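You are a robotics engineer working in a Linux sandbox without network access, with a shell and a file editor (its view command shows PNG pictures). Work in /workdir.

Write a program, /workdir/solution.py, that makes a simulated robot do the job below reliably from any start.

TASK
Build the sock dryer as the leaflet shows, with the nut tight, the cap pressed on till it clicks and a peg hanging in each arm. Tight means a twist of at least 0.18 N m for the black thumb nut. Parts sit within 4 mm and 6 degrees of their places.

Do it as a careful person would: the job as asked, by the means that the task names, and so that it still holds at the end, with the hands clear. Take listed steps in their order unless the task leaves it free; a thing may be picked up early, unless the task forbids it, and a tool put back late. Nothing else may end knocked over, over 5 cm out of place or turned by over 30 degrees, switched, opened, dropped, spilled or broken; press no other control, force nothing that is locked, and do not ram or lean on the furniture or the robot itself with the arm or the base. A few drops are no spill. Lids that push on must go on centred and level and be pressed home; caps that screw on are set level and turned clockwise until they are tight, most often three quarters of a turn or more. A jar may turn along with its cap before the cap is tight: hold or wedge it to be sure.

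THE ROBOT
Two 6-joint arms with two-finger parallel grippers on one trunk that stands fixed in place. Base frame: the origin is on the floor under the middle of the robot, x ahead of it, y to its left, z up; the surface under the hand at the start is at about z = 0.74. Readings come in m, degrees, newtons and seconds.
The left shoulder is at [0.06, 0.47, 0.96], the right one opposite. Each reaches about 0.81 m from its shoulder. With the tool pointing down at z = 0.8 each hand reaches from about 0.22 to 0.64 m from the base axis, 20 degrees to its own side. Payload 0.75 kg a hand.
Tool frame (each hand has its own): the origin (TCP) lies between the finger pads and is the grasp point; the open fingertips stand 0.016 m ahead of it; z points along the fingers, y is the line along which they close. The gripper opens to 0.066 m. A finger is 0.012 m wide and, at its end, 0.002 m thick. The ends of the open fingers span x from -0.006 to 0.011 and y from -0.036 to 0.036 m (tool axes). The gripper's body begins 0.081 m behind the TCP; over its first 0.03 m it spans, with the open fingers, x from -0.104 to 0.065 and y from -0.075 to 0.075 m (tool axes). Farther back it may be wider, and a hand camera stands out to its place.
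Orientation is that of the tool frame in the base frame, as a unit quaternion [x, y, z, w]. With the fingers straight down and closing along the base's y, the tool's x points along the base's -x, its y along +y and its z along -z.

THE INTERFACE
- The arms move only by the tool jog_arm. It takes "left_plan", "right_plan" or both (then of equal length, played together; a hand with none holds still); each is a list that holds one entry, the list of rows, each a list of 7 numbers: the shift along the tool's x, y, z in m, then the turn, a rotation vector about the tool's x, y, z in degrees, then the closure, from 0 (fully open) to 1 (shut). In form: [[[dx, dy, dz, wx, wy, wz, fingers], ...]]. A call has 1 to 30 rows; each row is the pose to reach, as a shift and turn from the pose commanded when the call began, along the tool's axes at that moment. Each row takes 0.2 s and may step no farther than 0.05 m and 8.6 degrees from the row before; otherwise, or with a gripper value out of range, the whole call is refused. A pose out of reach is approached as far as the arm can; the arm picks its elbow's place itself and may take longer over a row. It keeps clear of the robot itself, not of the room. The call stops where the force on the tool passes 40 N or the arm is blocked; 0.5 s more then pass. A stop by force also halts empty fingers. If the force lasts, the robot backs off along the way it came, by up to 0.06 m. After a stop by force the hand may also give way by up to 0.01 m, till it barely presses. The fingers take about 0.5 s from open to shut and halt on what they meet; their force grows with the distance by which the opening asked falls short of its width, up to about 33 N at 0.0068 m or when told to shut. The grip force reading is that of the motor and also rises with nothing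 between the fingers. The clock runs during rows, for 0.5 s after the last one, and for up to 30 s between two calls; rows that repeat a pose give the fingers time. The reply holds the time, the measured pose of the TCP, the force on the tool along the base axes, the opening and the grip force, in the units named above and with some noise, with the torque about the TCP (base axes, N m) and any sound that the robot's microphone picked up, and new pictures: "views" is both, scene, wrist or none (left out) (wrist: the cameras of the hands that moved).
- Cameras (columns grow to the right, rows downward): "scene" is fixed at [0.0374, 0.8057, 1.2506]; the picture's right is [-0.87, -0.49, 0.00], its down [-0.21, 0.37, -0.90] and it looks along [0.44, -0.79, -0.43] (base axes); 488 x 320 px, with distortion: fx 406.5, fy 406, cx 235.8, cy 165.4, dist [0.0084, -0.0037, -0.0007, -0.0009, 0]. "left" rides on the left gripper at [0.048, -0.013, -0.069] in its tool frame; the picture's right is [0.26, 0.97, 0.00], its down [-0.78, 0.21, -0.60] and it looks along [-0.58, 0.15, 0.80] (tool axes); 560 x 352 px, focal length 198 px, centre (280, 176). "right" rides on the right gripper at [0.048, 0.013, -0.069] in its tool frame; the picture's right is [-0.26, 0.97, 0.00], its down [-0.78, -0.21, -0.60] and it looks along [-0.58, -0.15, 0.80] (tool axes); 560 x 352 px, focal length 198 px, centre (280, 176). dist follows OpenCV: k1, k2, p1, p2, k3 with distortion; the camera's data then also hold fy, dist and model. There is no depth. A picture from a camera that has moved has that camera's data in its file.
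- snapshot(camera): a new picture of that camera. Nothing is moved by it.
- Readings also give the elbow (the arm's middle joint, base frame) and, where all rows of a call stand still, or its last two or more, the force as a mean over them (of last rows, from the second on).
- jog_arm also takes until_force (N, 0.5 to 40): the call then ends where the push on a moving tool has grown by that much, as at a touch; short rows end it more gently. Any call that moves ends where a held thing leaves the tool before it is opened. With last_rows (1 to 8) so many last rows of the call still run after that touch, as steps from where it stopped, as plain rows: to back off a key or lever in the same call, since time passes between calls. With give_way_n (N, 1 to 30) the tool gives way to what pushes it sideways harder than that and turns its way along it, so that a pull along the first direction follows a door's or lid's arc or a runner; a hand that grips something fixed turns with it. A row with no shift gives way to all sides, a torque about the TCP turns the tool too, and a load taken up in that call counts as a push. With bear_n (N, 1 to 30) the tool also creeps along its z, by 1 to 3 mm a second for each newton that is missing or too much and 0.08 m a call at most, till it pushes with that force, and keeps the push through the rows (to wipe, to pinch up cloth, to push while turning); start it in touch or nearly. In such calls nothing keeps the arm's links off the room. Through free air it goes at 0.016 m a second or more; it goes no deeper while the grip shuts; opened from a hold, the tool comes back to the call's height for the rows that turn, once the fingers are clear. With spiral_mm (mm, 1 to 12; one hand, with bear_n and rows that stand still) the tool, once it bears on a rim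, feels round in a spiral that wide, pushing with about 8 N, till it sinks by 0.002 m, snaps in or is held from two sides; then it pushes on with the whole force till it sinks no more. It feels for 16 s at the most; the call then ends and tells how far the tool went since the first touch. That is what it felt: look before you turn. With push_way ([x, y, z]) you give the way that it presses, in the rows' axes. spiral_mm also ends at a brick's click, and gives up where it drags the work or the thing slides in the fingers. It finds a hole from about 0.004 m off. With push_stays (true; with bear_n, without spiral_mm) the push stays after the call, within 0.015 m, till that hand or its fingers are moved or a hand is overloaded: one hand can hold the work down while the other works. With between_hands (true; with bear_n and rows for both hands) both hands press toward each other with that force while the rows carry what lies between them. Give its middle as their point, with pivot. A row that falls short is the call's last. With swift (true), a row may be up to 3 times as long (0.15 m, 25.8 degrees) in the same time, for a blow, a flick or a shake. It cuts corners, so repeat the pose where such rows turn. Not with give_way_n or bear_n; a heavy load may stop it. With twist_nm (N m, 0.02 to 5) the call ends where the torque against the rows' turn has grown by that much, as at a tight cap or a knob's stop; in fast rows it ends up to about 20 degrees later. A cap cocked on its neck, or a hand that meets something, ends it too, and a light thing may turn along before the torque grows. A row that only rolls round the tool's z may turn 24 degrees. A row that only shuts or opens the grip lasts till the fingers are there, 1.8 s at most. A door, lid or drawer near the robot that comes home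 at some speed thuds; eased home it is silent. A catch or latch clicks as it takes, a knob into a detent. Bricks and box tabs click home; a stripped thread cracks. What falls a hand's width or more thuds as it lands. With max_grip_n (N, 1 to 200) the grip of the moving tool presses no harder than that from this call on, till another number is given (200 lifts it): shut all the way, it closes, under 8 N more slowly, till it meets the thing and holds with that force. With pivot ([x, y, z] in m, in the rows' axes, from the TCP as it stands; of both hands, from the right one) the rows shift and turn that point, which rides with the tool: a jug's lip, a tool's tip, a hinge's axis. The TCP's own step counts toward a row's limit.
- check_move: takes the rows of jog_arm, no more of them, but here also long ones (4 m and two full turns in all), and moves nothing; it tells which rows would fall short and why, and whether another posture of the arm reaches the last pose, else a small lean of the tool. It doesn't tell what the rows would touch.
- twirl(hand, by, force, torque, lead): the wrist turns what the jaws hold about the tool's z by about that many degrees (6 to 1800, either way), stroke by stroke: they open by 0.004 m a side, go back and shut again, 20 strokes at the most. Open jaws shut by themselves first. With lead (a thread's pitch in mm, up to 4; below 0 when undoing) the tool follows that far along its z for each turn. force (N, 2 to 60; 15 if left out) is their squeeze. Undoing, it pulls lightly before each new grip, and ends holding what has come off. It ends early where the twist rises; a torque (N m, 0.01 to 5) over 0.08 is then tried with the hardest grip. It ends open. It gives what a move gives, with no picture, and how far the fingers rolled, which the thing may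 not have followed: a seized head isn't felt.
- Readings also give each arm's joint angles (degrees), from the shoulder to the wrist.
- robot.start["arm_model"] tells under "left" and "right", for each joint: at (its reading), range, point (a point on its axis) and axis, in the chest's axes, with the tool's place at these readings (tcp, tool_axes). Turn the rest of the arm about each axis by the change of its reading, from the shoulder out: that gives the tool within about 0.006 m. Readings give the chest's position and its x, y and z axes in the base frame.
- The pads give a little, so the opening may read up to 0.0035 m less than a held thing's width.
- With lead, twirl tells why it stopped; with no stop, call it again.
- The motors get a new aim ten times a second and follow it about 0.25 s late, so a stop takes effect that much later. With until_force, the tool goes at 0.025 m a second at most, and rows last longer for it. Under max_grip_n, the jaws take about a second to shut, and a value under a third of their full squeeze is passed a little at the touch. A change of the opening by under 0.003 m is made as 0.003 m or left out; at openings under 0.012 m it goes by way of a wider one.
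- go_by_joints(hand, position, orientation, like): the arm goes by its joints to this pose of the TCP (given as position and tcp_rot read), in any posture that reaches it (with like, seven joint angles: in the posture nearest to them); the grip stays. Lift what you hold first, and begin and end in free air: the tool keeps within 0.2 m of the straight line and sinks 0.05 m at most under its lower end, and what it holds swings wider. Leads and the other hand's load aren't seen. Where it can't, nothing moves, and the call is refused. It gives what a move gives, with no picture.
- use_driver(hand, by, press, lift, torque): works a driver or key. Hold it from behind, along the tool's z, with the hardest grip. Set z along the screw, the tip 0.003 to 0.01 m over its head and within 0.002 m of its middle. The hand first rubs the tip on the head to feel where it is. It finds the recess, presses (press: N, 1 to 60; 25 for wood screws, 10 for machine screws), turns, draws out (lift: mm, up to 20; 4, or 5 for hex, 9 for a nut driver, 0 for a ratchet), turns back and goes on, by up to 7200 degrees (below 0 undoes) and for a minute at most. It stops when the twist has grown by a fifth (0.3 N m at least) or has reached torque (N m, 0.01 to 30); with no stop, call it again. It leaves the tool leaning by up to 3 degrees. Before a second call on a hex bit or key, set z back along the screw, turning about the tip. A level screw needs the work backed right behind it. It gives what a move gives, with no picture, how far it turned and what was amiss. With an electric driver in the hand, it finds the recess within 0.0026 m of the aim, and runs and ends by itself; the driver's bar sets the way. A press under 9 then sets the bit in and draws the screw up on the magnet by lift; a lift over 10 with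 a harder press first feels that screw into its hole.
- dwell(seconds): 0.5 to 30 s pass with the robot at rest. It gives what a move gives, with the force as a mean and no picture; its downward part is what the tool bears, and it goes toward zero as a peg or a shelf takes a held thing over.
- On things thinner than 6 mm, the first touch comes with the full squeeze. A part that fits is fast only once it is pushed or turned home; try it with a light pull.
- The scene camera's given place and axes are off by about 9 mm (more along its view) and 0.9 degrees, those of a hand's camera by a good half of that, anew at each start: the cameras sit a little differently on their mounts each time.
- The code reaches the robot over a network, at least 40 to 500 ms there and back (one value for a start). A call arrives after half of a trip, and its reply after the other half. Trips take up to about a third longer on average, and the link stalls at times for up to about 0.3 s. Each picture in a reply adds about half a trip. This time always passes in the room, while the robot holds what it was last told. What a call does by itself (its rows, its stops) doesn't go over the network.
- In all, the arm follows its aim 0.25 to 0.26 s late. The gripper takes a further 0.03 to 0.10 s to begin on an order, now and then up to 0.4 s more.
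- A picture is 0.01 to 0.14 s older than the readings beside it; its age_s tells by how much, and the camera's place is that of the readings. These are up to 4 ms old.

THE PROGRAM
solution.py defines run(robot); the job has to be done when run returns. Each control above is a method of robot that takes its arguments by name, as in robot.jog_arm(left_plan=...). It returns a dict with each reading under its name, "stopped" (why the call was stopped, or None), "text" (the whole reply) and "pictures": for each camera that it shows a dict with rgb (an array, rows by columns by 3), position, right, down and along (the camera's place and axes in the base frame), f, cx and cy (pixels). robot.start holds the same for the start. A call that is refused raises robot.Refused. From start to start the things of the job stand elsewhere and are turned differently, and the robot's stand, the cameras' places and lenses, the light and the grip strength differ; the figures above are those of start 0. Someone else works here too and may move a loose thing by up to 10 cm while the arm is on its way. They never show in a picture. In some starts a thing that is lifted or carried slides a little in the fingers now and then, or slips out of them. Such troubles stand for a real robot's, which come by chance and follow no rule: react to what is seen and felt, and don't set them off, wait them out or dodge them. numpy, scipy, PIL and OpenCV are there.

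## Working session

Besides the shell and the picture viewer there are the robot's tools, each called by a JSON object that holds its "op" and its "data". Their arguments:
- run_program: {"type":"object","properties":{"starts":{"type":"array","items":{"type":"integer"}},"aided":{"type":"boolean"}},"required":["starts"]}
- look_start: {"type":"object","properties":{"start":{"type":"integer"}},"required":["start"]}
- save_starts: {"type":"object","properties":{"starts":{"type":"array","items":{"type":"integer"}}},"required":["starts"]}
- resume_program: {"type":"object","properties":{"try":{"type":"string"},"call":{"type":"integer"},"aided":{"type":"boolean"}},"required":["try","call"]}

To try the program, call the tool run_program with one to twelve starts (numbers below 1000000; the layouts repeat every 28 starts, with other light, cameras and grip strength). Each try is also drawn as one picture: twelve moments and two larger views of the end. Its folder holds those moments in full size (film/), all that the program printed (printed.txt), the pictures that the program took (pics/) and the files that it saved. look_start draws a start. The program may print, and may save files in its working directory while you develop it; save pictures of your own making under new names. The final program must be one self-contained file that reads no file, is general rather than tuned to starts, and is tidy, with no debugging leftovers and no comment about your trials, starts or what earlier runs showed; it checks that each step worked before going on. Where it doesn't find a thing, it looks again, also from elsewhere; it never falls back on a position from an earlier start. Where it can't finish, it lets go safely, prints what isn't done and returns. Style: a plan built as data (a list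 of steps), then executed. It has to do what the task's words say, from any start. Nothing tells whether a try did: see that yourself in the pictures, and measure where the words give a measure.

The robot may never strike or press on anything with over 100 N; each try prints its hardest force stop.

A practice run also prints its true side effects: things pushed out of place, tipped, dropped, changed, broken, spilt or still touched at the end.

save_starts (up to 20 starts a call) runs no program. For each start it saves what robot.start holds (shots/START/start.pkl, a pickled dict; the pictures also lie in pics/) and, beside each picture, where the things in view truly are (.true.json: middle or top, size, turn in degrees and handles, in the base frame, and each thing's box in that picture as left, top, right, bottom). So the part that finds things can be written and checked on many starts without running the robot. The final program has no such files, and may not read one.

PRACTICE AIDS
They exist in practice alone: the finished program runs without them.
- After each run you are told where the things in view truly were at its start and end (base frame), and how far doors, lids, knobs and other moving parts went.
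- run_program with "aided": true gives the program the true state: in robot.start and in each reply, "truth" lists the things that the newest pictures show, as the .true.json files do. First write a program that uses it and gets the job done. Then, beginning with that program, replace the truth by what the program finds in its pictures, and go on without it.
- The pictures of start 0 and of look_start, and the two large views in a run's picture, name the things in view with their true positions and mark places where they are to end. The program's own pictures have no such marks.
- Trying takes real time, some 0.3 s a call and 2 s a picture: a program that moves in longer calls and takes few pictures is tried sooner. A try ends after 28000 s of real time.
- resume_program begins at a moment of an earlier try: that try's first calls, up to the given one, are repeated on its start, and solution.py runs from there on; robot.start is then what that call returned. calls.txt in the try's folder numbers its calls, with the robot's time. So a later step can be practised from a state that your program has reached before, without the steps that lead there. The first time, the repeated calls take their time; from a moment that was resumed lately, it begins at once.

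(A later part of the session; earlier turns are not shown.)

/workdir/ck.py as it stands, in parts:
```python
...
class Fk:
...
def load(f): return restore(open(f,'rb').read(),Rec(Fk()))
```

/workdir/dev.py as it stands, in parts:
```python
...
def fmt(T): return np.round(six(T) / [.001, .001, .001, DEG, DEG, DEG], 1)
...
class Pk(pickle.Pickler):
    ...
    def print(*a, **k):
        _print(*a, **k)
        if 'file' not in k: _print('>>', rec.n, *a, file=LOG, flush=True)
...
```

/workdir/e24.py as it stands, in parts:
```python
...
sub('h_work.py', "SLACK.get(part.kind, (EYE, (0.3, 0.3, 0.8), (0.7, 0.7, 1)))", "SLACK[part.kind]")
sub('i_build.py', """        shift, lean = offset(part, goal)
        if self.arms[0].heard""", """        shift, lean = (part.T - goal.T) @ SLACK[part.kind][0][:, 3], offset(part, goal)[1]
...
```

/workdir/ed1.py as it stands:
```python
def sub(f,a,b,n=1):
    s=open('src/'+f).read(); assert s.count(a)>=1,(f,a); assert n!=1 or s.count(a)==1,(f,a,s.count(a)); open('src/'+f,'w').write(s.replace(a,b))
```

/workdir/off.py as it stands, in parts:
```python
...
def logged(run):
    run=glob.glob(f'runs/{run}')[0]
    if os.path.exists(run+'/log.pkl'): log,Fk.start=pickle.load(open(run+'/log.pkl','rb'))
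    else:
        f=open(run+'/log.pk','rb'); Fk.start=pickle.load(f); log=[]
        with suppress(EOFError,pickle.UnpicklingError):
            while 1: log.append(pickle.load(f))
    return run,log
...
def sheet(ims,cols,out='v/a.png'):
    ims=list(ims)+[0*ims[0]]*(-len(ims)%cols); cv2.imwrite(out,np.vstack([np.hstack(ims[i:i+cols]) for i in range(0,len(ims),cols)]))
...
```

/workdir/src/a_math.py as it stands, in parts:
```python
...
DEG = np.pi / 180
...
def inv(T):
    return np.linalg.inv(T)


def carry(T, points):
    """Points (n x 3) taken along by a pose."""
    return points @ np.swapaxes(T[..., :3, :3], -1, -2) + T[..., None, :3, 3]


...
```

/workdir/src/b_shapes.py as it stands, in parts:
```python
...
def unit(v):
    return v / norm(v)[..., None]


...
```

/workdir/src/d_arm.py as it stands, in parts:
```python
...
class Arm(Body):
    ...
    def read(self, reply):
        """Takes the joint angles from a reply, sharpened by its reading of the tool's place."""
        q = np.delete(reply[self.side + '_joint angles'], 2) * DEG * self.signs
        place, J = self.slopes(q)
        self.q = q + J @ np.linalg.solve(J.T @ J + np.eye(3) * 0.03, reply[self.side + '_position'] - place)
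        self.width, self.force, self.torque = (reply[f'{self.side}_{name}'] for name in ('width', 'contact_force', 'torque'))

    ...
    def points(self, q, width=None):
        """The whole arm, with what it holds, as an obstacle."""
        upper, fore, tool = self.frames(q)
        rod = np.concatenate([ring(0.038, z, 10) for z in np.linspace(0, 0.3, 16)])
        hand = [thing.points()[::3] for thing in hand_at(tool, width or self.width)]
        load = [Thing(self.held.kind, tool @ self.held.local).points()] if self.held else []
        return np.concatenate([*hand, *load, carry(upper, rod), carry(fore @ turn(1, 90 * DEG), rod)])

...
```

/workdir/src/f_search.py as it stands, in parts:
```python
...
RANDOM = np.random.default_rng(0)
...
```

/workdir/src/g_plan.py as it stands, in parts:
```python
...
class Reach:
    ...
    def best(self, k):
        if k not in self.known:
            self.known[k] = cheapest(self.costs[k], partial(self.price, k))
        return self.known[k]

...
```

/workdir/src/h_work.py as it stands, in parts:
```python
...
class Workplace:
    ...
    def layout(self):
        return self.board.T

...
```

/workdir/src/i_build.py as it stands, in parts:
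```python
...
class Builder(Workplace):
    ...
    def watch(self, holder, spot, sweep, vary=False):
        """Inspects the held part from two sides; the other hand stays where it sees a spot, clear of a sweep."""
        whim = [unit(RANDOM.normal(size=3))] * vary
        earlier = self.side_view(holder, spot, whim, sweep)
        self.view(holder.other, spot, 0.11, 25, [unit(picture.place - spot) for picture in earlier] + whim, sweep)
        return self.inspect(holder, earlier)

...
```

```bash
cd /workdir; cat src/a_math.py | sed -n 1,135p; cat src/c_models.py; cat ck.py; cat sh.py; cat lg.py; cat st.py
```

```text
from collections import namedtuple
from contextlib import suppress
from functools import cache, cached_property, partial
from itertools import product

import cv2
import numpy as np
from scipy.linalg import block_diag
from scipy.ndimage import uniform_filter
from scipy.sparse.csgraph import dijkstra
from scipy.spatial.transform import Rotation

DEG = np.pi / 180
EYE = np.eye(4)


# ---------------------------------------------------------------- poses (4 x 4, or stacks of them)

def turn(axis, angle):
    """Rotation about x, y or z (0, 1, 2)."""
    angle = np.asarray(angle, float)
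    T = np.tile(EYE, angle.shape + (1, 1))
    i, j = (axis + 1) % 3, (axis + 2) % 3
    T[..., i, i] = T[..., j, j] = np.cos(angle)
    T[..., j, i] = np.sin(angle)
    T[..., i, j] = -T[..., j, i]
    return T


def at(x=0.0, y=0.0, z=0.0):
    """Translation."""
    p = np.stack(np.broadcast_arrays(x, y, z), -1)
    T = np.tile(EYE, p.shape[:-1] + (1, 1))
    T[..., :3, 3] = p
    return T


def pose(six):
    """Pose from a shift and a rotation vector."""
    six = np.asarray(six, float)
    T = at(six[..., 0], six[..., 1], six[..., 2])
    T[..., :3, :3] = Rotation.from_rotvec(six[..., 3:].reshape(-1, 3)).as_matrix().reshape(six.shape[:-1] + (3, 3))
    return T


def six(T):
    """Shift and rotation vector of a pose."""
    w = Rotation.from_matrix(T[..., :3, :3].reshape(-1, 3, 3)).as_rotvec()
    return np.concatenate([T[..., :3, 3], w.reshape(T.shape[:-2] + (3,))], -1)


def inv(T):
    return np.linalg.inv(T)


def carry(T, points):
    """Points (n x 3) taken along by a pose."""
    return points @ np.swapaxes(T[..., :3, :3], -1, -2) + T[..., None, :3, 3]


def norm(v):
    return np.linalg.norm(v, axis=-1)


def apart(A, B):
    """Distance and angle between two poses."""
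    d = six(inv(A) @ B)
    return norm(d[..., :3]), norm(d[..., 3:])


def near(A, B, distance, degrees):
    shift, angle = apart(A, B)
    return shift < distance and angle < degrees * DEG


def about(points, T):
    """The motion T, made about some points in place of the origin."""
    shift = at(*np.moveaxis(points, -1, 0))
    return shift @ T @ inv(shift)


def blend(A, B, count):
    """Poses along the straight way from A (left out) to B."""
    return A @ pose(np.linspace(0, 1, count + 1)[1:, None] * six(inv(A) @ B))


def wrap(angle, period=2 * np.pi):
    return (angle + period / 2) % period - period / 2


def ramp(x, zero, one):
    return np.clip((x - zero) / (one - zero), 0, 1)


def grid(*axes):
    """All combinations of the given values, one array for each."""
    return [a.ravel() for a in np.meshgrid(*axes, indexing='ij')]


def in_batches(function, array, size):
    return np.concatenate([function(array[i:i + size]) for i in range(0, len(array), size)])


# ---------------------------------------------------------------- kinematics

SHOULDER = np.array([0.06, 0.47, 0.96])
UPPER_ARM, ELBOW_OFFSET, FOREARM, WRIST = 0.3, 0.05955, 0.3, 0.1998
LOW = np.array([-175, -104, 2, -175, -105, -175]) * DEG
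HIGH = np.array([175, 70, 178, 175, 122, 175]) * DEG
FLANGE = at(WRIST) @ turn(1, 90 * DEG)
DOWN = turn(1, 180 * DEG)


def links(q, shoulder):
    """Frames of upper arm, forearm and tool."""
    upper = shoulder @ turn(2, q[..., 0]) @ turn(1, q[..., 1])
    fore = upper @ at(ELBOW_OFFSET, 0, UPPER_ARM) @ turn(1, q[..., 2] - 90 * DEG)
    tool = fore @ at(FOREARM) @ turn(0, q[..., 3]) @ turn(1, q[..., 4]) @ turn(0, q[..., 5]) @ FLANGE
    return upper, fore, tool


def joints_for(tool, shoulder):
    """Both postures of the wrist that reach a pose (nan where it is out of reach)."""
    W = inv(shoulder) @ tool @ inv(FLANGE)
    x, y, z = np.moveaxis(W[..., :3, 3], -1, 0)
    r, upper = np.hypot(x, y), np.hypot(UPPER_ARM, ELBOW_OFFSET)
    d = np.hypot(r, z)
    cosine = (upper ** 2 + d ** 2 - FOREARM ** 2) / (2 * upper * d)
    lean = np.arctan2(r, z) - np.arccos(np.where(abs(cosine) < 1, cosine, np.nan))
    pitch = np.arctan2(upper * np.cos(lean) - z, r - upper * np.sin(lean))
    waist, lift = np.arctan2(y, x), lean - np.arctan2(ELBOW_OFFSET, UPPER_ARM)
    M = turn(1, -pitch) @ turn(2, -waist) @ W
    bend = np.arccos(np.clip(M[..., 0, 0], -1, 1))
    return np.stack([np.stack([waist, lift, pitch + 90 * DEG - lift, np.arctan2(s * M[..., 1, 0], -s * M[..., 2, 0]),
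                               s * bend, np.arctan2(s * M[..., 0, 1], s * M[..., 0, 2])], -1) for s in (1, -1)])


# ---------------------------------------------------------------- the parts and the gripper

TABLE, BOARD = 0.740, 0.749
BOARD_SPAN, TABLE_EDGE = (-0.195, 0.1345, -0.44, 0.4395), -0.24
BASE_RADIUS, BASE_TOP, HEXAGON_TOP, MAST_TOP = 0.071, 0.761, 0.926, 0.971
SOCKET, TENON, RING = 0.020, -0.051, 0.041
RACK = at(0.0755, -0.175 - 0.047 * np.arange(6), 0.789) @ turn(2, np.pi / 2)


def leaflet_edge(y):
    """How far behind the mast the leaflet may begin."""
    return 0.17 + 1.2 * np.maximum(y + 0.1, 0)


def make_parts():
    """Board, rim and mast have their origin under the mast, the parts at their middle."""
    board = Shape(0.008).box(*BOARD_SPAN, TABLE, BOARD, rims=(False, True), sides=False)
    board.skin = []
    for x in (0.0161, 0.0681):
        board.box(x - 0.004, x + 0.004, 0.1554, 0.4245, BOARD, 0.7696, rims=(False, True))
    board.box(0.0582, 0.0922, -0.4352, -0.1502, 0.7995, 0.8065)
    for y in (-0.4352, -0.158):
        board.box(0.0582, 0.0922, y, y + 0.0078, BOARD, 0.7995, rims=(False, False))

    rim = Shape(0.008).box(*BOARD_SPAN, TABLE, BOARD, rims=(False, True), sides=False).hole(ring(BASE_RADIUS, BASE_TOP, 60)[::-1])

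    mast = Shape(0.004).post(BASE_RADIUS, BOARD, BASE_TOP, 60, rims=(False, True)).post(0.0068, 0.769, 0.924, 6, rims=(False, False))
    mast.loft(ring(BASE_RADIUS, BASE_TOP, 12), ring(0.01, 0.769, 12), rims=(False, False), sides=False)
    mast.post(0.0039, 0.928, MAST_TOP, 12, rims=(False, True))

    dish = Shape(0.003, 'teal').loft(ring(0.0395, -0.021, 60), ring(0.046, -0.0011, 60), solid=False).hole(ring(0.0427, -0.0011, 60))
    dish.post(0.0395, -0.021, -0.0164, 60, rims=(False, False), sides=False).hole(ring(0.0394, -0.0164, 60))
    for a in np.arange(12) * 30 * DEG:
        wall = [carry(turn(2, a), oblong(r - 0.003, r - 0.001, -0.26 * r, 0.26 * r, z)) for r, z in ((0.0415, -0.0164), (0.045, -0.0011))]
        dish.loft(*wall, rims=(False, False), sides=False)
    dish.post(0.0127, -0.0164, 0.021, rims=(False, True)).hole(ring(0.007, 0.021, 24)).hole(ring(0.007, -0.021, 24), -1)

    sleeve = Shape(0.003, 'white').post(0.013, -0.021, 0.021).hole(ring(0.007, 0.021, 24)).hole(ring(0.007, -0.021, 24), -1)

    hub = Shape(0.003, 'teal').post(0.029, -0.0117, 0.0117, 48)
    hub.hole(ring(0.0069, 0.0117, 6, start=30 * DEG)).hole(ring(0.0069, -0.0117, 6, start=30 * DEG), -1)
    for a in np.arange(6) * 60 * DEG:
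        hub.hole(carry(turn(2, a), oblong(SOCKET - 0.0045, SOCKET + 0.0045, -0.0045, 0.0045, 0.0117)))
    for radius in (SOCKET - 0.0042, SOCKET + 0.0046):
        hub.hole(ring(radius, -0.0117), -1, ABSENT)

    arm = Shape(0.003, 'white').box(-0.055, 0.03, -0.0046, 0.0046, 0.0031, 0.016).box(-0.055, -0.047, -0.0043, 0.0043, -0.0145, 0.0031)
    arm.post(0.0132, 0.0031, 0.016, x=RING).hole(ring(0.0074, 0.016, 24, RING)).hole(ring(0.0074, 0.0031, 24, RING), -1)

    disc = Shape(0.003, 'yellow').post(0.0271, -0.0047, 0.0047, 48).hole(ring(0.0042, 0.0047, 16)).hole(ring(0.0042, -0.0047, 16), -1)

    nut = Shape(0.003, 'black').post(0.0156, -0.0018, 0.008).post(0.0075, -0.008, -0.0018, rims=(True, False)).hole(ring(0.004, 0.008, 16))

    cap = Shape(0.003, 'teal').post(0.0085, -0.010, 0.004, rims=(True, False)).loft(ring(0.0085, 0.004), ring(0.005, 0.01), rims=(False, True))

    peg = Shape(0.003, 'pink').post(0.011, 0.018, 0.0287).post(0.0066, 0.009, 0.018, rims=(True, False))
    peg.box(-0.0054, 0.0054, -0.0036, 0.0036, -0.018, 0.009, rims=(False, False))
    peg.loft(oblong(-0.0038, 0.0038, -0.0036, 0.0036, -0.03), oblong(-0.0054, 0.0054, -0.0036, 0.0036, -0.018), rims=(True, False))

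    return dict(board=board.done(), rim=rim.done(), mast=mast.done(), dish=dish.done([(0, 0.008)]), sleeve=sleeve.done([(0, 0.008)]),
                hub=hub.done([(0, 0.008)]), arm=arm.done([(RING, 0.008)]), disc=disc.done([(0, 0.005)]),
                nut=nut.done([(0, 0.005)]), cap=cap.done(), peg=peg.done())


def make_hand():
    """One finger (its inner face at y = 0) and the gripper's body, in the tool frame."""
    tip, waist = oblong(-0.001, 0.011, 0, 0.002, 0.016), oblong(-0.013, 0.025, 0.004, 0.021, -0.04)
    bulge, root = oblong(-0.016, 0.034, 0.004, 0.026, -0.05), oblong(-0.018, 0.034, 0.005, 0.027, -0.063)
    finger = Shape(0.02).loft(waist, tip).loft(bulge, waist).loft(root, bulge).box(-0.018, 0.025, 0.005, 0.027, -0.081, -0.063)
    body = Shape(0.02).box(-0.026, 0.03, -0.075, 0.075, -0.124, -0.081).box(-0.032, 0.032, -0.032, 0.032, -0.225, -0.124)
    body.box(-0.104, -0.026, -0.024, 0.024, -0.14, -0.094).box(0.03, 0.065, -0.025, 0.025, -0.09, -0.064)
    return dict(finger=finger.done(), palm=body.done())


def hand_at(tool, width):
    """Body and fingers of a gripper."""
    return [Thing('palm', tool)] + [Thing('finger', tool @ side @ at(0, width / 2)) for side in (EYE, np.diag([1.0, -1, 1, 1]))]


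SHAPES = make_parts() | make_hand()
FINGER, PALM = SHAPES['finger'], SHAPES['palm']
OPEN, PAD = 0.066, np.array([0.005, 0, 0.011])
import glob,sys
for f in sorted(glob.glob('src/[a-k]_*.py')): exec(compile(open(f).read(),f,'exec'))
exec(open('dev.py').read())
class Fk:
    start=None; Refused=KeyError
def load(f): return restore(open(f,'rb').read(),Rec(Fk()))
import sys,cv2,numpy as np,glob
run="runs/"+sys.argv[1]
sc=0.7
ims=[]
for n in sys.argv[2:]:
    if n.startswith('s='): sc=float(n[2:]); continue
    im=cv2.imread(f'{run}/o{int(n):04d}.jpg')
    for k in range(im.shape[1]//1120):
        t=cv2.resize(im[:,k*1120:(k+1)*1120],None,fx=sc,fy=sc,interpolation=cv2.INTER_AREA); cv2.putText(t,n,(5,20),0,.7,(0,255,255),2); ims.append(t)
ims+=[0*ims[0]]*(len(ims)%2)
cv2.imwrite('v/a.png',np.vstack([np.hstack(ims[i:i+2]) for i in range(0,len(ims),2)]))
import pickle,sys,glob,numpy as np
run=glob.glob(f'runs/{sys.argv[1]}')[0]
f=open(run+'/log.pk','rb'); start=pickle.load(f); log=[]
try:
    while 1: log.append(pickle.load(f))
except EOFError: pass
a,b=int(sys.argv[2]),int(sys.argv[3]); names=sys.argv[4:]
for n,name,kw,r in log:
    if a<=n<=b:
        side='left' if 'left_plan' in kw or kw.get('hand')=='left' or kw.get('camera')=='left' else 'right'
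        rows=len(kw.get(side+'_plan',[[]])[0])
        if name in('jog_arm','go_by_joints'): print(n,side[0],rows,r['time_s'],r[side+'_position'],'F',r[side+'_contact_force'],'w',r[side+'_width'],'q',np.round(np.delete(r[side+'_joint angles'],2)).astype(int).tolist(),r['stopped'] or '',[r[k] for k in r if 'heard' in k] or '')
        else: print(n,name,side[0] if name=='snapshot' else '',[r[k] for k in r if 'heard' in k] or '')
        t=[(t['name'],t['centre'],t['yaw'],t['tilt']) for t in r.get('truth',[]) if any(x in t['name'] for x in names)]
        if t and (name=='snapshot' or 'all' in names): print('     ',t)
import re,glob,sys
want=eval(sys.argv[1])
for f in sorted(sum([glob.glob(f'runs/{b}_*/trace.txt') for b in sys.argv[2:]],[])):
    seg=[];n0=0
    for l in open(f):
        if l.startswith('CK'):
            k=int(l.split()[1]); n=int(l.split()[3])
            if k in want and n>n0:
                out=[]
                for x in seg:
                    if '   pick' in x: m=re.search(r'(left|right).* w (\S+) .*pad \[(.*?)\] z \[(.*?)\]',x); p=[float(v) for v in m[3].split()]; out.append(f"P{m[1][0]}{float(m[2])*1000:.0f}@{p[0]*1000:.0f},{p[2]*1000:.0f}")
                    elif 'from_hand' in x and 'int64' in x: m=re.search(r'array\(\[(.*?)\]\), np.float64\((.*?)\)',x); p=[float(v) for v in m[1].split(',')]; out.append(f"H{float(m[2])*1000:.0f}@{p[0]*1000:.0f},{p[2]*1000:.0f}")
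                    elif '   lower' in x: out.append('v' if 'True' in x else 'X')
                    elif '   rub' in x: out.append('r')
                    elif 'accept' in x: out.append(('ok' if 'True' in x else 'NO')+x.split()[-1][1:])
                    elif x.startswith('>>'): out.append('!'+''.join(x.split(': ')[-1].split()[2:5])[:12])
                s=' '.join(out).replace('r r','rr').replace('r r','rr')
                print(f[5:8],f.split('start')[1].split('/')[0].rjust(2),k,str(n-n0).rjust(4),s[:150])
            seg=[];n0=n
        else: seg.append(l)
```

```bash
cd /workdir; grep -n ">>\|STOP\|gather\|pick \|take \|NOTE" runs/033_start82/trace.txt | sed -n 1,400p | cut -c1-220 | tail -60
```

```text
1:   gather 82 24 dish:0.90 hub:0.96 disc:0.87 arm:0.90 arm:0.85 arm:0.82 arm:0.76 arm:0.77 sleeve:0.79 sleeve:0.73 nut:0.91 cap:0.83 missing ['arm']
2:   gather 82 24 missing ['arm']
4:   pick 1.0s left {} skew 0 w 0.0254 0.041 part [0.408 0.348 0.77 ] pad [-0.    -0.     0.008] z [ 0.62 -0.6  -0.5 ] q [  0.  31. 147.  45. -56.  -1.]
6:   take 91 left True 0.0254 0.0248 [-0.4 -0.6  0.   0.1 -0.2 -0. ]
15:   pick 1.1s left {} skew 0 w 0.026 0.042 part [0.44  0.229 0.77 ] pad [ 0. -0. -0.] z [ 0.43  0.63 -0.65] q [-53.  48.  87.  48.  76.  46.]
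17:   take 166 left True 0.026 0.0248 [-0.  -0.2  0.7  0.3 -0.1  0. ]
27:   pick 1.1s left {} skew 0 w 0.026 0.042 part [0.488 0.305 0.77 ] pad [-0. -0.  0.] z [ 0.82 -0.27 -0.5 ] q [-23.  34. 134.  -6. -46.   3.]
29:   take 250 left True 0.026 0.0248 [ 0.5 -0.4 -0.1  0.1 -0.3  0.2]
38:   pick 0.9s right {} skew 0 w 0.058 0.066 part [ 0.601 -0.145  0.761] pad [-0.  0. -0.] z [ 0.77 -0.03 -0.64] q [ 40.  53.  76. -74.  35. 104.]
40:   take 313 right True 0.058 0.0568 [ 0.2 -0.2  0.7  0.1 -0.1 -0. ]
49:   pick 3.5s left {} skew 0 w 0.0092 0.025 part [0.641 0.402 0.768] pad [0.   0.   0.01] z [ 0.25  0.06 -0.97] q [ -8.  49.  66.   6.  53. -23.]
51:   take 367 left True 0.0092 0.0078 [-1.2 -0.1 -0.5  0.1 -0.3  0.1]
54:   take 382 right True 0.0092 0.0078 [-0.4 -1.   0.4  0.  -0.1 -0. ]
58:   take 404 left True 0.0129 0.0129 [ 0.2 -0.1  0.  -0.1 -0.3 -0.2]
70:   pick 1.4s left {} skew 0 w 0.0092 0.025 part [0.55  0.499 0.747] pad [-0.04  0.    0.01] z [-0.15 -0.08 -0.99] q [  4.  43.  83.  -6.  66. -20.]
72:   take 465 left True 0.0092 0.0078 [ 0.4 -0.4  0.8  0.   0.   0.1]
75:   take 480 right True 0.0129 0.0129 [ 0.3  0.4  1.1  0.1 -0.  -0. ]
85:   pick 0.4s left {} skew 0 w 0.0264 0.042 part [0.556 0.36  0.756] pad [0.041 0.    0.012] z [ 0.23 -0.59 -0.77] q [  8.  42.  96. -57.  49. -67.]
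87:   take 527 left True 0.0264 0.0235 [-0.9  0.1  0.7 -0.1  0.1 -0.1]
96:   pick 1.5s left {} skew 0 w 0.0092 0.025 part [0.643 0.333 0.768] pad [-0.02  0.    0.01] z [ 0.26 -0.01 -0.97] q [-15.  48.  69.   4.  50. -16.]
98:   take 569 left True 0.0092 0.0078 [-0.7  0.8  0.4  0.1 -0.1  0. ]
101:   take 584 right True 0.0129 0.0129 [ 0.5 -0.   0.3  0.   0.2 -0.1]
112:   pick 0.6s left {} skew 0 w 0.0092 0.025 part [0.644 0.288 0.768] pad [-0.02  0.    0.01] z [ 0.26 -0.   -0.97] q [-19.  50.  64.   6.  53. -21.]
114:   take 642 left True 0.0092 0.0078 [ 0.3  0.7 -0.3 -0.1  0.   0. ]
117:   take 660 right True 0.0129 0.0129 [ 0.   0.3  0.2 -0.3  0.1 -0.2]
141:   gather 744 14 arm:0.72@[0.377 0.42  0.792] up 0.0 missing []
142:   pick 0.4s left {} skew 0 w 0.0129 0.029 part [0.377 0.42  0.792] pad [-0.025  0.     0.01 ] z [ 0.15  0.   -0.99] q [-13.   9. 137.   4.  28. -20.]
144:>> 748 arm 6: the arm is not where it was
149:   gather 760 4 missing ['arm']
164:   gather 804 18 missing ['arm']
176:   gather 839 29 arm:0.61@[0.746 0.332 0.749] up 0.1 missing []
177:   pick 3.1s left {'daring': True} skew 47 w 0.0129 0.058 part [0.746 0.332 0.749] pad [0.042 0.012 0.01 ] z [ 0.57 -0.44 -0.7 ] q [  -0.   65.   50.  -48.   38. -104.]
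179:   take 849 left False 0.0129 0.0 [-0.3  0.5  0.8  0.  -0.2  0.2]
180:>> 849 arm 6: the arm is not between the fingers
185:   gather 864 4 missing ['arm']
200:   gather 907 18 missing ['arm']
212:   gather 942 29 missing ['arm']
213:>> 942 arm 6: no arm can be taken
228:   gather 986 14 missing ['arm']
240:   gather 1021 25 missing ['arm']
241:>> 1021 arm 6: no arm can be taken
256:   gather 1067 14 missing ['arm']
257:   STOP 1093 jog_arm stopped in row 6 (right hand): the force on the tool passed its limit at 40 N (the readings are from after the stop); the commanded pose is now the measured one
258:>> 1093 arm 6: the right arm was stopped
273:   gather 1140 14 missing ['arm']
285:   gather 1177 25 arm:0.56@[0.772 0.317 0.749] up 0.0 missing []
286:   pick 3.2s left {'daring': True} skew 36 w 0.0129 0.052 part [0.772 0.317 0.749] pad [0.039 0.012 0.01 ] z [ 0.56 -0.34 -0.75] q [  -4.   69.   40.  -30.   40. -130.]
288:>> 1184 arm 6: the left arm cannot reach that far
289:   pick 3.5s left {'daring': True} skew 43 w 0.0129 0.054 part [0.771 0.317 0.75 ] pad [0.039 0.013 0.01 ] z [ 0.61 -0.32 -0.73] q [ -5.  67.  43. -29.  35.  42.]
291:   take 1195 left True 0.0129 0.0129 [ 0.5 -0.7  0.3  0.  -0.1 -0.1]
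293:   NOTE 1199 heard thud
294:>> 1199 arm 6: the arm slipped out of the left hand
296:>> 1199 FAILED 10 arm 6
```

```bash
cd /workdir; export OMP_NUM_THREADS=1 OPENBLAS_NUM_THREADS=1; python3 - <<'E'
from ed1 import sub
sub('i_build.py',"whim = [unit(RANDOM.normal(size=3))] * vary","whim = [unit(RANDOM.normal(size=3))] if vary else []")
E
grep -n "\] \* " src/*.py | cut -c1-200; python3 lg.py 033_start82 1068 1096 | cut -c1-220; ls runs/033_start82 | grep -v "^[os][0-9]"; ls runs/033_start82/film
```

```text
src/a_math.py:84:    return A @ pose(np.linspace(0, 1, count + 1)[1:, None] * six(inv(A) @ B))
src/d_arm.py:90:        torques = [axis[..., 1] * lever[..., 0] - axis[..., 0] * lever[..., 1] for axis, lever in levers]
src/d_arm.py:96:        return links(q + e[..., 6:12] + e[..., 12:18] * self.loads(q), self.drift @ self.shoulder @ pose(e[..., :6]))
src/d_arm.py:120:        return q - self.errors[12:18] * self.loads(q - self.errors[12:18] * self.loads(q))
src/e_vision.py:76:        return uv, unit(way[:, ::-1] * [-1, 1] + 1e-12)
src/e_vision.py:81:        line = uv[:, None] + steps[:, None] * across[:, None]
src/e_vision.py:82:        tones = sum(cv2.remap(self.tones, (line + k * across[:, None, ::-1] * [-1, 1]).astype(np.float32), None, cv2.INTER_CUBIC,
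src/e_vision.py:95:        wood = np.cumsum(self.lookup(self.wood(), uv[:, None] + steps[:, None] * across[:, None]), 1)
src/e_vision.py:159:                slope = np.c_[across, -(across * X[:, :2]).sum(1) / depth] * (picture.f / depth)[:, None]
src/e_vision.py:226:            fit([picture], things, widths=[width] * 2, play=4 * width * CAMERA_PLAY, seek=seek)
src/f_search.py:37:            near = (near * (K[2, 0] * x + K[2, 1] * y + K[2, 2] * BOARD + K[2, 3] > 0.03)).astype(np.float32)
src/f_search.py:40:                plane = np.c_[K[:, :2] * VOXEL, K @ [*low[:2], low[2] + k * VOXEL, 1]]
src/f_search.py:42:                total[k] += seen[..., 0] * near
src/f_search.py:43:                weight[k] += seen[..., 1] * near
src/f_search.py:52:        for shift in np.array(grid(*[[-0.002, 0, 0.002]] * 3)).T:
src/f_search.py:113:        facing = (skin[:, 5] > 0.5) & ((skin[:, 3:] * unit(picture.place - skin[:, :3])).sum(1) > 0.2)
src/f_search.py:122:        found = fit(pictures, [thing], {thing: widths[0] * LOOSE}, widths, None, blinds=blinds, evenly=False)
src/g_plan.py:344:    count, load = 6000, [arm.other.held] * bool(arm.other.held)
src/g_plan.py:369:    headings = start[:, None] - span[:, None] * np.linspace(0, 1, 9)
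src/h_work.py:23:SWIVELS = about(np.array([TENON + 0.005, 0, 0]), turn(2, np.array([0, 0, 3, -3, 6, -6, 9, -9]) * DEG) @ turn(1, np.eye(8)[1] * 4 * DEG))
src/h_work.py:78:        points += [carry(self.layout, RACK_MARGIN)] * (not brushed)
src/h_work.py:147:        found = fit(pictures, marks, free, (4, 3, 2, 1.5, 1), 2 * CAMERA_PLAY, blinds=[part] * bool(part))
src/h_work.py:152:                found = fit(pictures, marks, free, (3, 2, 1.5, 1), 2 * CAMERA_PLAY, blinds=[part] * bool(part))
src/h_work.py:156:                pin(thing, pictures, marks + [part] * bool(part), free[thing], [inv(seat) @ last, *SWIVELS])
src/h_work.py:180:            darkest = best_on_wood(pictures, body.T @ at(*grid(*[np.arange(-0.11, 0.111, 0.004)] * 2)), rims, np.repeat([-1, 1], 36))
src/h_work.py:223:        lean = np.cross(T[:3, 2] * np.sign(T[2, 2]), [0, 0, 1])
src/i_build.py:196:            if arm.heard_click() or not arm.push([tool] * 3, point, [(0, 0, -force)] * 3):
src/i_build.py:282:        arm.push([arm.T] * 3, PAD + [0, 0, 0.005], [(0, 0, -16)] * 3)
1068 r 17 2199.2 [0.3015, -0.3556, 1.0703] F [1.5, 1.1, 0.6] w 0.066 q [25, -16, 105, 1, 93, 26]  
1069 l 30 2206.4 [0.3894, 0.1347, 0.8809] F [-1.4, 1.5, 0.3] w 0.066 q [49, 21, 97, -10, 50, -115]  
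1070 l 4 2208.1 [0.3864, 0.1109, 0.8576] F [-1.3, 2.2, 0.4] w 0.066 q [51, 25, 96, -11, 45, -128]  
1071 dwell  
1072 snapshot l 
1073 l 10 2213.3 [0.5783, 0.1554, 0.9707] F [-1.9, 2.7, -0.1] w 0.066 q [38, 28, 78, -33, 39, -150]  
1074 dwell  
1075 snapshot l 
1076 l 13 2218.9 [0.7492, 0.276, 0.8592] F [-5.1, 1.8, 0.6] w 0.066 q [17, 60, 40, -9, 39, -126]  
1077 dwell  
1078 snapshot l 
1079 l 8 2223.6 [0.762, 0.5016, 0.8753] F [4.5, 0.1, -1.1] w 0.066 q [-6, 55, 46, 20, 40, -138]  
1080 dwell  
1081 snapshot l 
1082 l 9 2228.3 [0.5459, 0.5706, 0.8858] F [2.4, -0.2, -0.9] w 0.066 q [-19, 23, 96, 25, 46, -145]  
1083 dwell  
1084 snapshot l 
1085 l 30 2237.5 [0.4017, 0.5359, 0.8788] F [1.5, 0.7, -0.9] w 0.066 q [-26, 2, 133, 49, 38, -7]  
1086 l 9 2240.2 [0.3559, 0.5542, 0.8617] F [1.7, 1.7, -0.8] w 0.066 q [-30, -3, 142, 45, 32, 36]  
1087 dwell  
1088 snapshot l 
1089 l 23 2247.9 [0.2973, 0.351, 1.0701] F [1.0, 0.3, -1.2] w 0.066 q [27, -16, 106, 0, 93, 25]  
1090 r 25 2253.9 [0.3644, -0.5202, 0.8591] F [0.5, -0.8, 1.3] w 0.066 q [-29, 4, 135, 46, 47, 54]  
1091 dwell  
1092 snapshot r 
1093 r 12 2258.2 [0.4884, -0.5408, 0.8694] F [2.4, -0.6, -0.9] w 0.066 q [-26, 23, 105, 45, 59, 58] stopped in row 6 (right hand): the force on the tool passed its limit at 40 N (the readings are from after the stop); th
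1094 r 0 2259.4 [0.4885, -0.5414, 0.8689] F [0.2, -0.7, -0.2] w 0.066 q [-26, 23, 105, 45, 58, 58]  
1095 r 23 2264.9 [0.2989, -0.3566, 1.067] F [0.2, -1.1, -1.6] w 0.066 q [25, -16, 106, 1, 93, 26]  
1096 l 0 2266.2 [0.2976, 0.351, 1.0723] F [-1.3, 0.1, -1.1] w 0.066 q [27, -17, 105, 0, 93, 25]  
calls.txt
ck_00.pkl
ck_01.pkl
ck_02.pkl
ck_03.pkl
ck_04.pkl
ck_05.pkl
ck_06.pkl
ck_07.pkl
ck_08.pkl
ck_09.pkl
ck_10.pkl
film
film.png
g0082.pkl
g0744.pkl
g0760.pkl
g0804.pkl
g0839.pkl
g0864.pkl
g0907.pkl
g0942.pkl
g0986.pkl
g1021.pkl
g1067.pkl
g1140.pkl
g1177.pkl
log.pk
pics
printed.txt
solution.py
trace.txt
00_0s.png
01_54s.png
02_113s.png
03_233s.png
04_372s.png
05_567s.png
06_920s.png
07_1136s.png
08_1406s.png
09_1734s.png
10_2146s.png
11_2546s.png
```

```bash
cd /workdir; export OMP_NUM_THREADS=1 OPENBLAS_NUM_THREADS=1; cat t45.py; python3 - <<'E'
from off import *
run,log=logged('033_start82')
last=None
print([ (t['name'],t['centre'],t['yaw'],t['tilt']) for t in Fk.start['truth'] if 'arm' in t['name']])
seen=[]
for n,name,kw,r in log:
    for t in r.get('truth',[]):
        if t['name']=='dryer arm' and t['centre'][2]<.8:
            k=(tuple(np.round(t['centre'],2)))
            if k not in seen: seen.append(k); print(n,t['centre'],t['yaw'],t['tilt'])
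E
```

```text
from off import *
import resource,tracemalloc
run,name=sys.argv[1:3]
b,P,kinds=dump(run,name)
if len(sys.argv)>3:
    kinds=sys.argv[3].split(','); b.loose=[t for t in b.loose if t.kind not in kinds]
T=truth_of(P)
import off; off._logs.clear()
b.robot.log=[]
tracemalloc.start()
t=time.time()
n=len(b.loose)
import os; os.makedirs('/tmp/w',exist_ok=True); os.chdir('/tmp/w')
b.gather(P,kinds)
print(time.time()-t,'s peak MB',tracemalloc.get_traced_memory()[1]/1e6, 'pictures',len(P))
for t in b.loose[n:]: print(t.kind,round(t.rating,2),np.round(t.place,3),round(t.T[2,2],2))
for t in T:
    if KIND.get(t['name']) in kinds: print(t['name'],t['centre'],t['tilt'])
[('dryer arm', [0.633, 0.402, 0.768], -167.0, 0), ('dryer arm', [0.547, 0.358, 0.757], 92.0, 10), ('dryer arm', [0.634, 0.333, 0.768], 0.0, 0), ('dryer arm', [0.634, 0.287, 0.768], 0.0, 0), ('dryer arm', [0.54, 0.497, 0.748], 29.0, 10), ('dryer arm', [0.737, 0.331, 0.749], 93.0, 90)]
1 [0.633, 0.402, 0.768] -167.0 0
1 [0.547, 0.358, 0.757] 92.0 10
1 [0.634, 0.333, 0.768] 0.0 0
1 [0.634, 0.287, 0.768] 0.0 0
1 [0.54, 0.497, 0.748] 29.0 10
1 [0.737, 0.331, 0.749] 93.0 90
233 [0.635, 0.287, 0.768] 0.0 0
291 [0.635, 0.333, 0.768] 0.0 0
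848 [0.764, 0.317, 0.749] 111.0 90
1194 [0.791, 0.323, 0.754] 147.0 103
1199 [0.423, -0.073, 0.765] -151.0 180
```

```bash
cd /workdir; export OMP_NUM_THREADS=1 OPENBLAS_NUM_THREADS=1; python3 - <<'E'
from off import *
run,log=logged('033_start82')
ims=[]
for n,name,kw,r in log:
    if n in (1092,1078,1075) or (n<83 and name=='snapshot' and any(abs(t['centre'][0]-.737)<.003 for t in r.get('truth',[]))):
        p=list(r['pictures'].values())[0]; im=cv2.imdecode(p['rgb'],1)[...,::-1].copy()
        X=np.array([.737,.331,.749])-p['position']; u=(X@p['right']/(X@p['along'])*p['f']+p['cx'],X@p['down']/(X@p['along'])*p['f']+p['cy'])
        cv2.circle(im,tuple(int(v) for v in u),25,(0,0,255),1); cv2.putText(im,str(n),(5,20),0,.7,(0,255,255),2); ims.append(im)
print(len(ims)); sheet(ims[-12:],3)
E
ls shots | head -50; cat runs/033_start82/printed.txt | tail -20
```

```text
27
0
1
10
11
12
13
14
15
16
17
18
19
2
20
21
22
23
24
25
26
27
28
29
3
4
5
6
7
8
9
arm 6: the arm is not where it was
arm 6: the arm is not between the fingers
arm 6: no arm can be taken
arm 6: no arm can be taken
arm 6: the right arm was stopped
arm 6: the left arm cannot reach that far
arm 6: the arm slipped out of the left hand
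FAILED 10 arm 6
```

View /workdir/v/a.png

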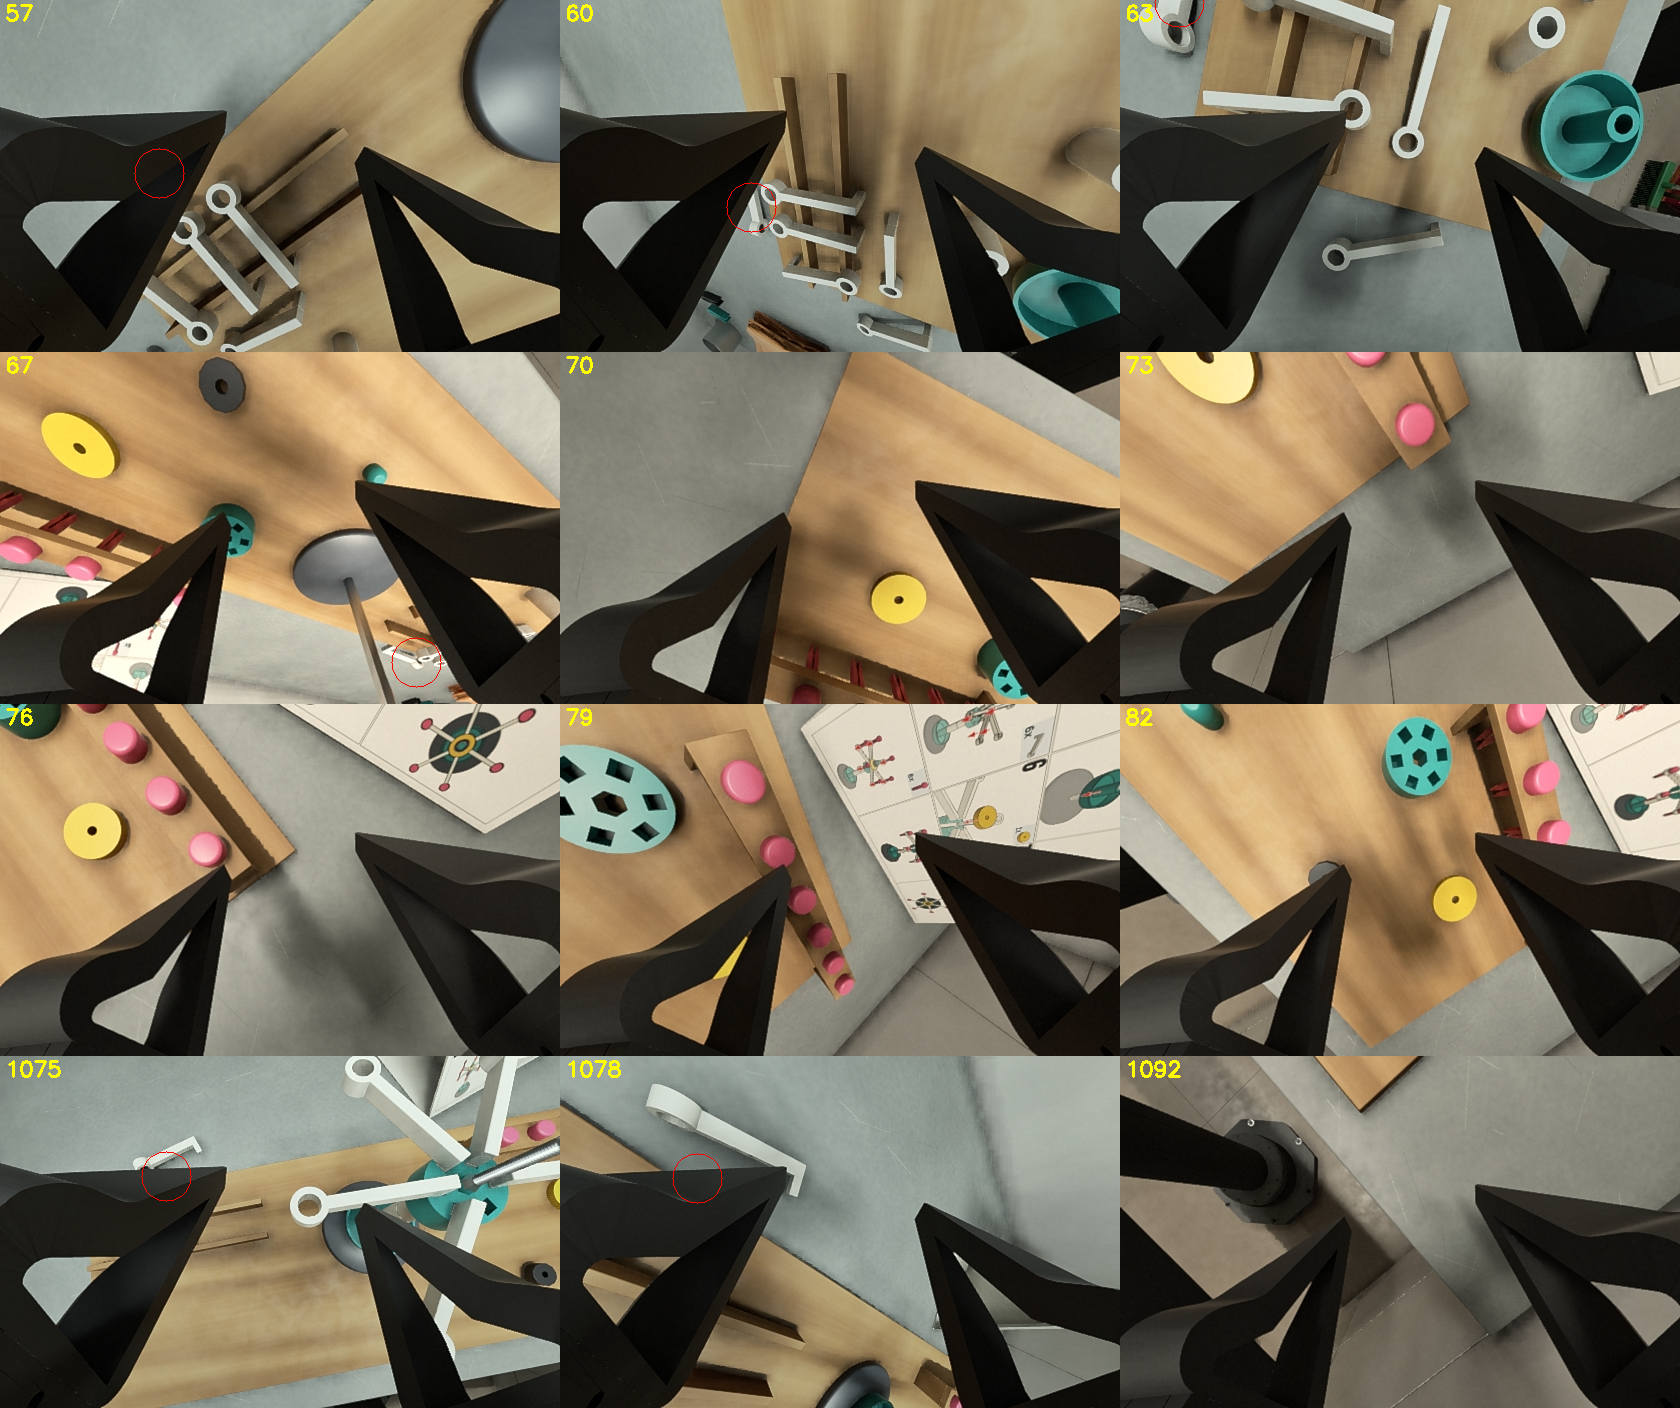

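View /workdir/runs/033_start82/film.png

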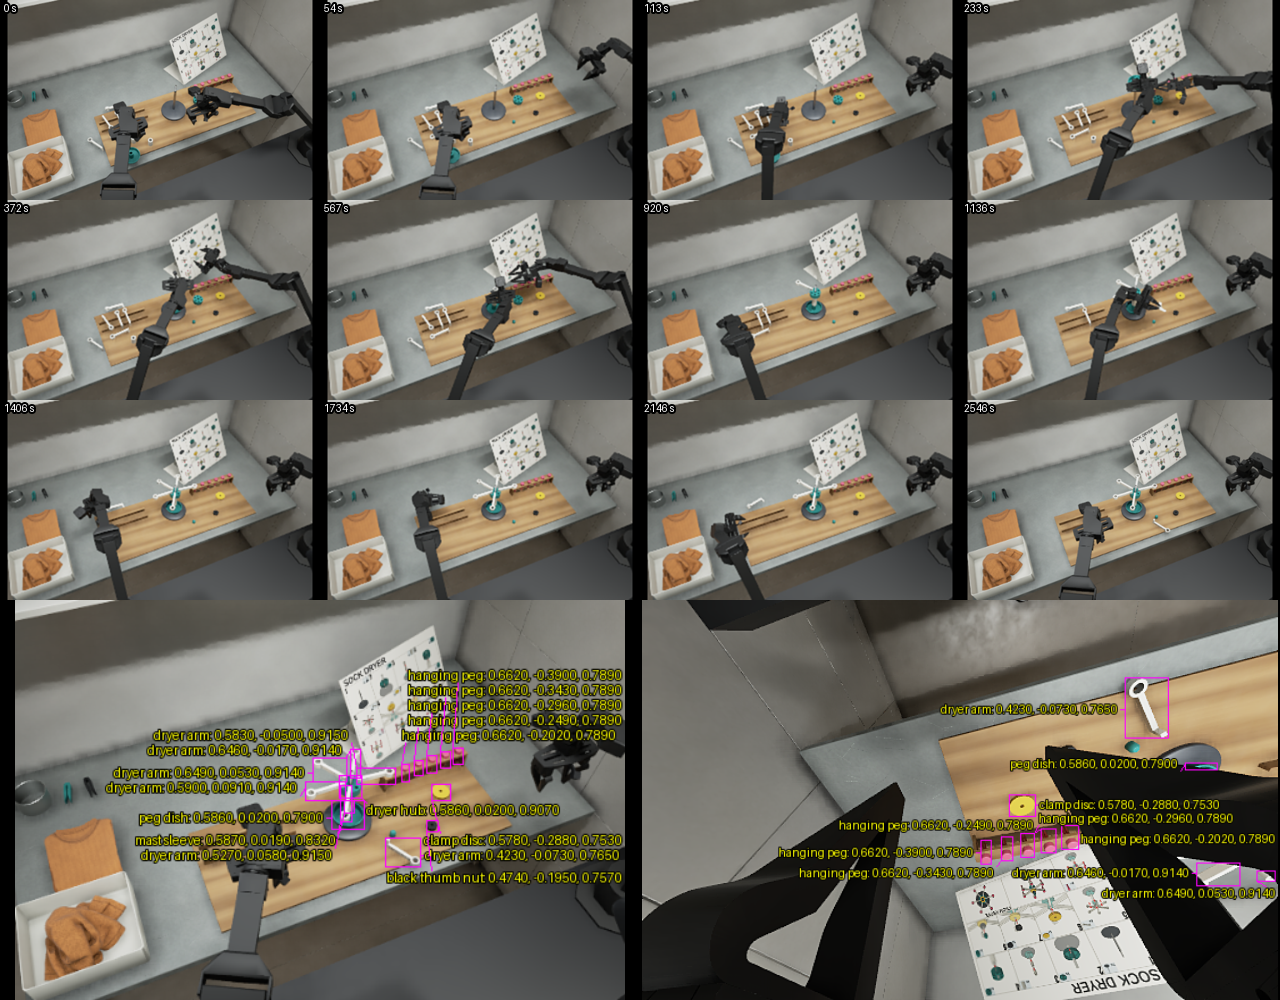

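```bash
cd /workdir; export OMP_NUM_THREADS=1 OPENBLAS_NUM_THREADS=1; python3 - <<'E'
from off import *
run,log=logged('033_start82')
b=load(run+'/ck_09.pkl')
print(fmt(b.layout))
for n,name,kw,r in log:
    if n in (1090,1093):
        a=b.arms[1]; a.read(r); P=carry(inv(b.layout),a.points(a.q)); print(n,np.round(a.q/DEG),P.min(0),P.max(0),P[P[:,1].argmin()],P[P[:,2].argmin()], r['right_elbow'])
        if n==1093: print(r['text'][:1500]); print(np.array(kw['right_plan'][0]))
# furthest -y ever reached in recent runs, in the board frame
for d in sorted(glob.glob('runs/033_*')):
    run,log=logged(d[5:]); b=load(run+'/ck_00.pkl'); a=b.arms[1]; best=(0,)
    for n,name,kw,r in log:
        if 'right_plan' in kw:
            a.read(r); P=carry(inv(b.layout),a.points(a.q)); i=P[:,1].argmin()
            if P[i,1]<best[0]: best=(P[i,1],n,P[i])
    print(d,np.round(b.layout[:2,3],3),best)
E
```

```text
[593.2  20.2   0.    0.    0.   -0.2]
1090 [-29.   4. 135.  46.  47.  54.] [-0.573 -0.692  0.84 ] [-0.176 -0.451  1.281] [-0.288 -0.692  0.929] [-0.254 -0.526  0.84 ] [0.1311, -0.5089, 1.255]
1093 [-26.  23. 105.  45.  59.  58.] [-0.571 -0.723  0.85 ] [-0.051 -0.451  1.252] [-0.149 -0.723  0.923] [-0.13  -0.547  0.85 ] [0.216, -0.545, 1.2121]
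time_s: 2258.2
left_position: [0.2976, 0.3511, 1.0723]
left_tcp_rot: [0.012, 1.0, 0.008, -0.011]
left_contact_force: [-0.3, -0.3, 0.1]
left_torque: [0.05, 0.07, -0.01]
left_width: 0.066
left_grip_force: 0.0
left_joint angles: [26.8, -16.6, 0.0, 105.1, -0.3, 93.1, 25.3]
left_elbow: [0.035, 0.4828, 1.265]
right_position: [0.4884, -0.5408, 0.8694]
right_tcp_rot: [0.779, 0.539, 0.288, -0.141]
right_contact_force: [2.4, -0.6, -0.9]
right_torque: [0.03, 0.02, 0.04]
right_width: 0.066
right_grip_force: 0.1
right_joint angles: [-25.6, 23.1, 0.0, 104.9, 45.3, 58.7, 58.2]
right_elbow: [0.216, -0.545, 1.2121]
right joints allow a turn about the tool's z of: [110.0, -230.0]
chest position: [0.0001, -0.0002, 0.9598]
chest axes: [[1.0, 0.0, 0.0], [0.0, 1.0, 0.0], [0.0, 0.0, 1.0]]
stops so far: 1, the hardest at 40 N
stopped in row 6 (right hand): the force on the tool passed its limit at 40 N (the readings are from after the stop); the commanded pose is now the measured one
[[  0.008   0.037  -0.001  -0.287   1.499  -2.797   0.   ]
 [  0.014   0.07   -0.     -0.217   2.899  -5.079   0.   ]
 [  0.021   0.101   0.002  -0.16    4.32   -7.323   0.   ]
 [  0.026   0.129   0.004  -0.056   5.67   -9.616   0.   ]
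 [  0.031   0.156   0.008   0.095   6.946 -11.956   0.   ]
 [  0.036   0.181   0.013   0.292   8.146 -14.338   0.   ]
 [  0.04    0.203   0.018   0.535   9.266 -16.757   0.   ]
 [  0.043   0.222   0.024   0.823  10.306 -19.211   0.   ]
 [  0.046   0.24    0.031   1.155  11.263 -21.695   0.   ]
 [  0.048   0.254   0.038   1.532  12.136 -24.204   0.   ]
 [  0.049   0.267   0.045   1.951  12.921 -26.734   0.   ]
 [  0.049   0.267   0.045   1.951  12.921 -26.734   0.   ]]
runs/033_start61 [ 0.488 -0.029] (np.float64(-0.6748009151705219), 1657, array([ 0.063, -0.675,  0.939]))
runs/033_start62 [ 0.484 -0.077] (np.float64(-0.6545333543912246), 1225, array([-0.006, -0.655,  0.939]))
runs/033_start64 [ 0.489 -0.083] (np.float64(-0.5372026190068977), 1292, array([ 0.051, -0.537,  1.004]))
runs/033_start68 [0.488 0.02 ] (np.float64(-0.693685934473387), 4, array([-0.089, -0.694,  1.131]))
runs/033_start72 [ 0.488 -0.024] (np.float64(-0.6256941026948071), 1347, array([ 0.06 , -0.626,  0.94 ]))
runs/033_start73 [ 0.538 -0.082] (np.float64(-0.646047014874571), 1405, array([-0.014, -0.646,  0.948]))
runs/033_start78 [0.532 0.022] (np.float64(-0.5685985907369681), 39, array([-0.542, -0.569,  1.247]))
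runs/033_start81 [ 0.488 -0.092] (np.float64(-0.6008825291951628), 1505, array([-0.026, -0.601,  0.999]))
runs/033_start82 [0.593 0.021] (np.float64(-0.7336433856542869), 1165, array([-0.027, -0.734,  1.039]))
```

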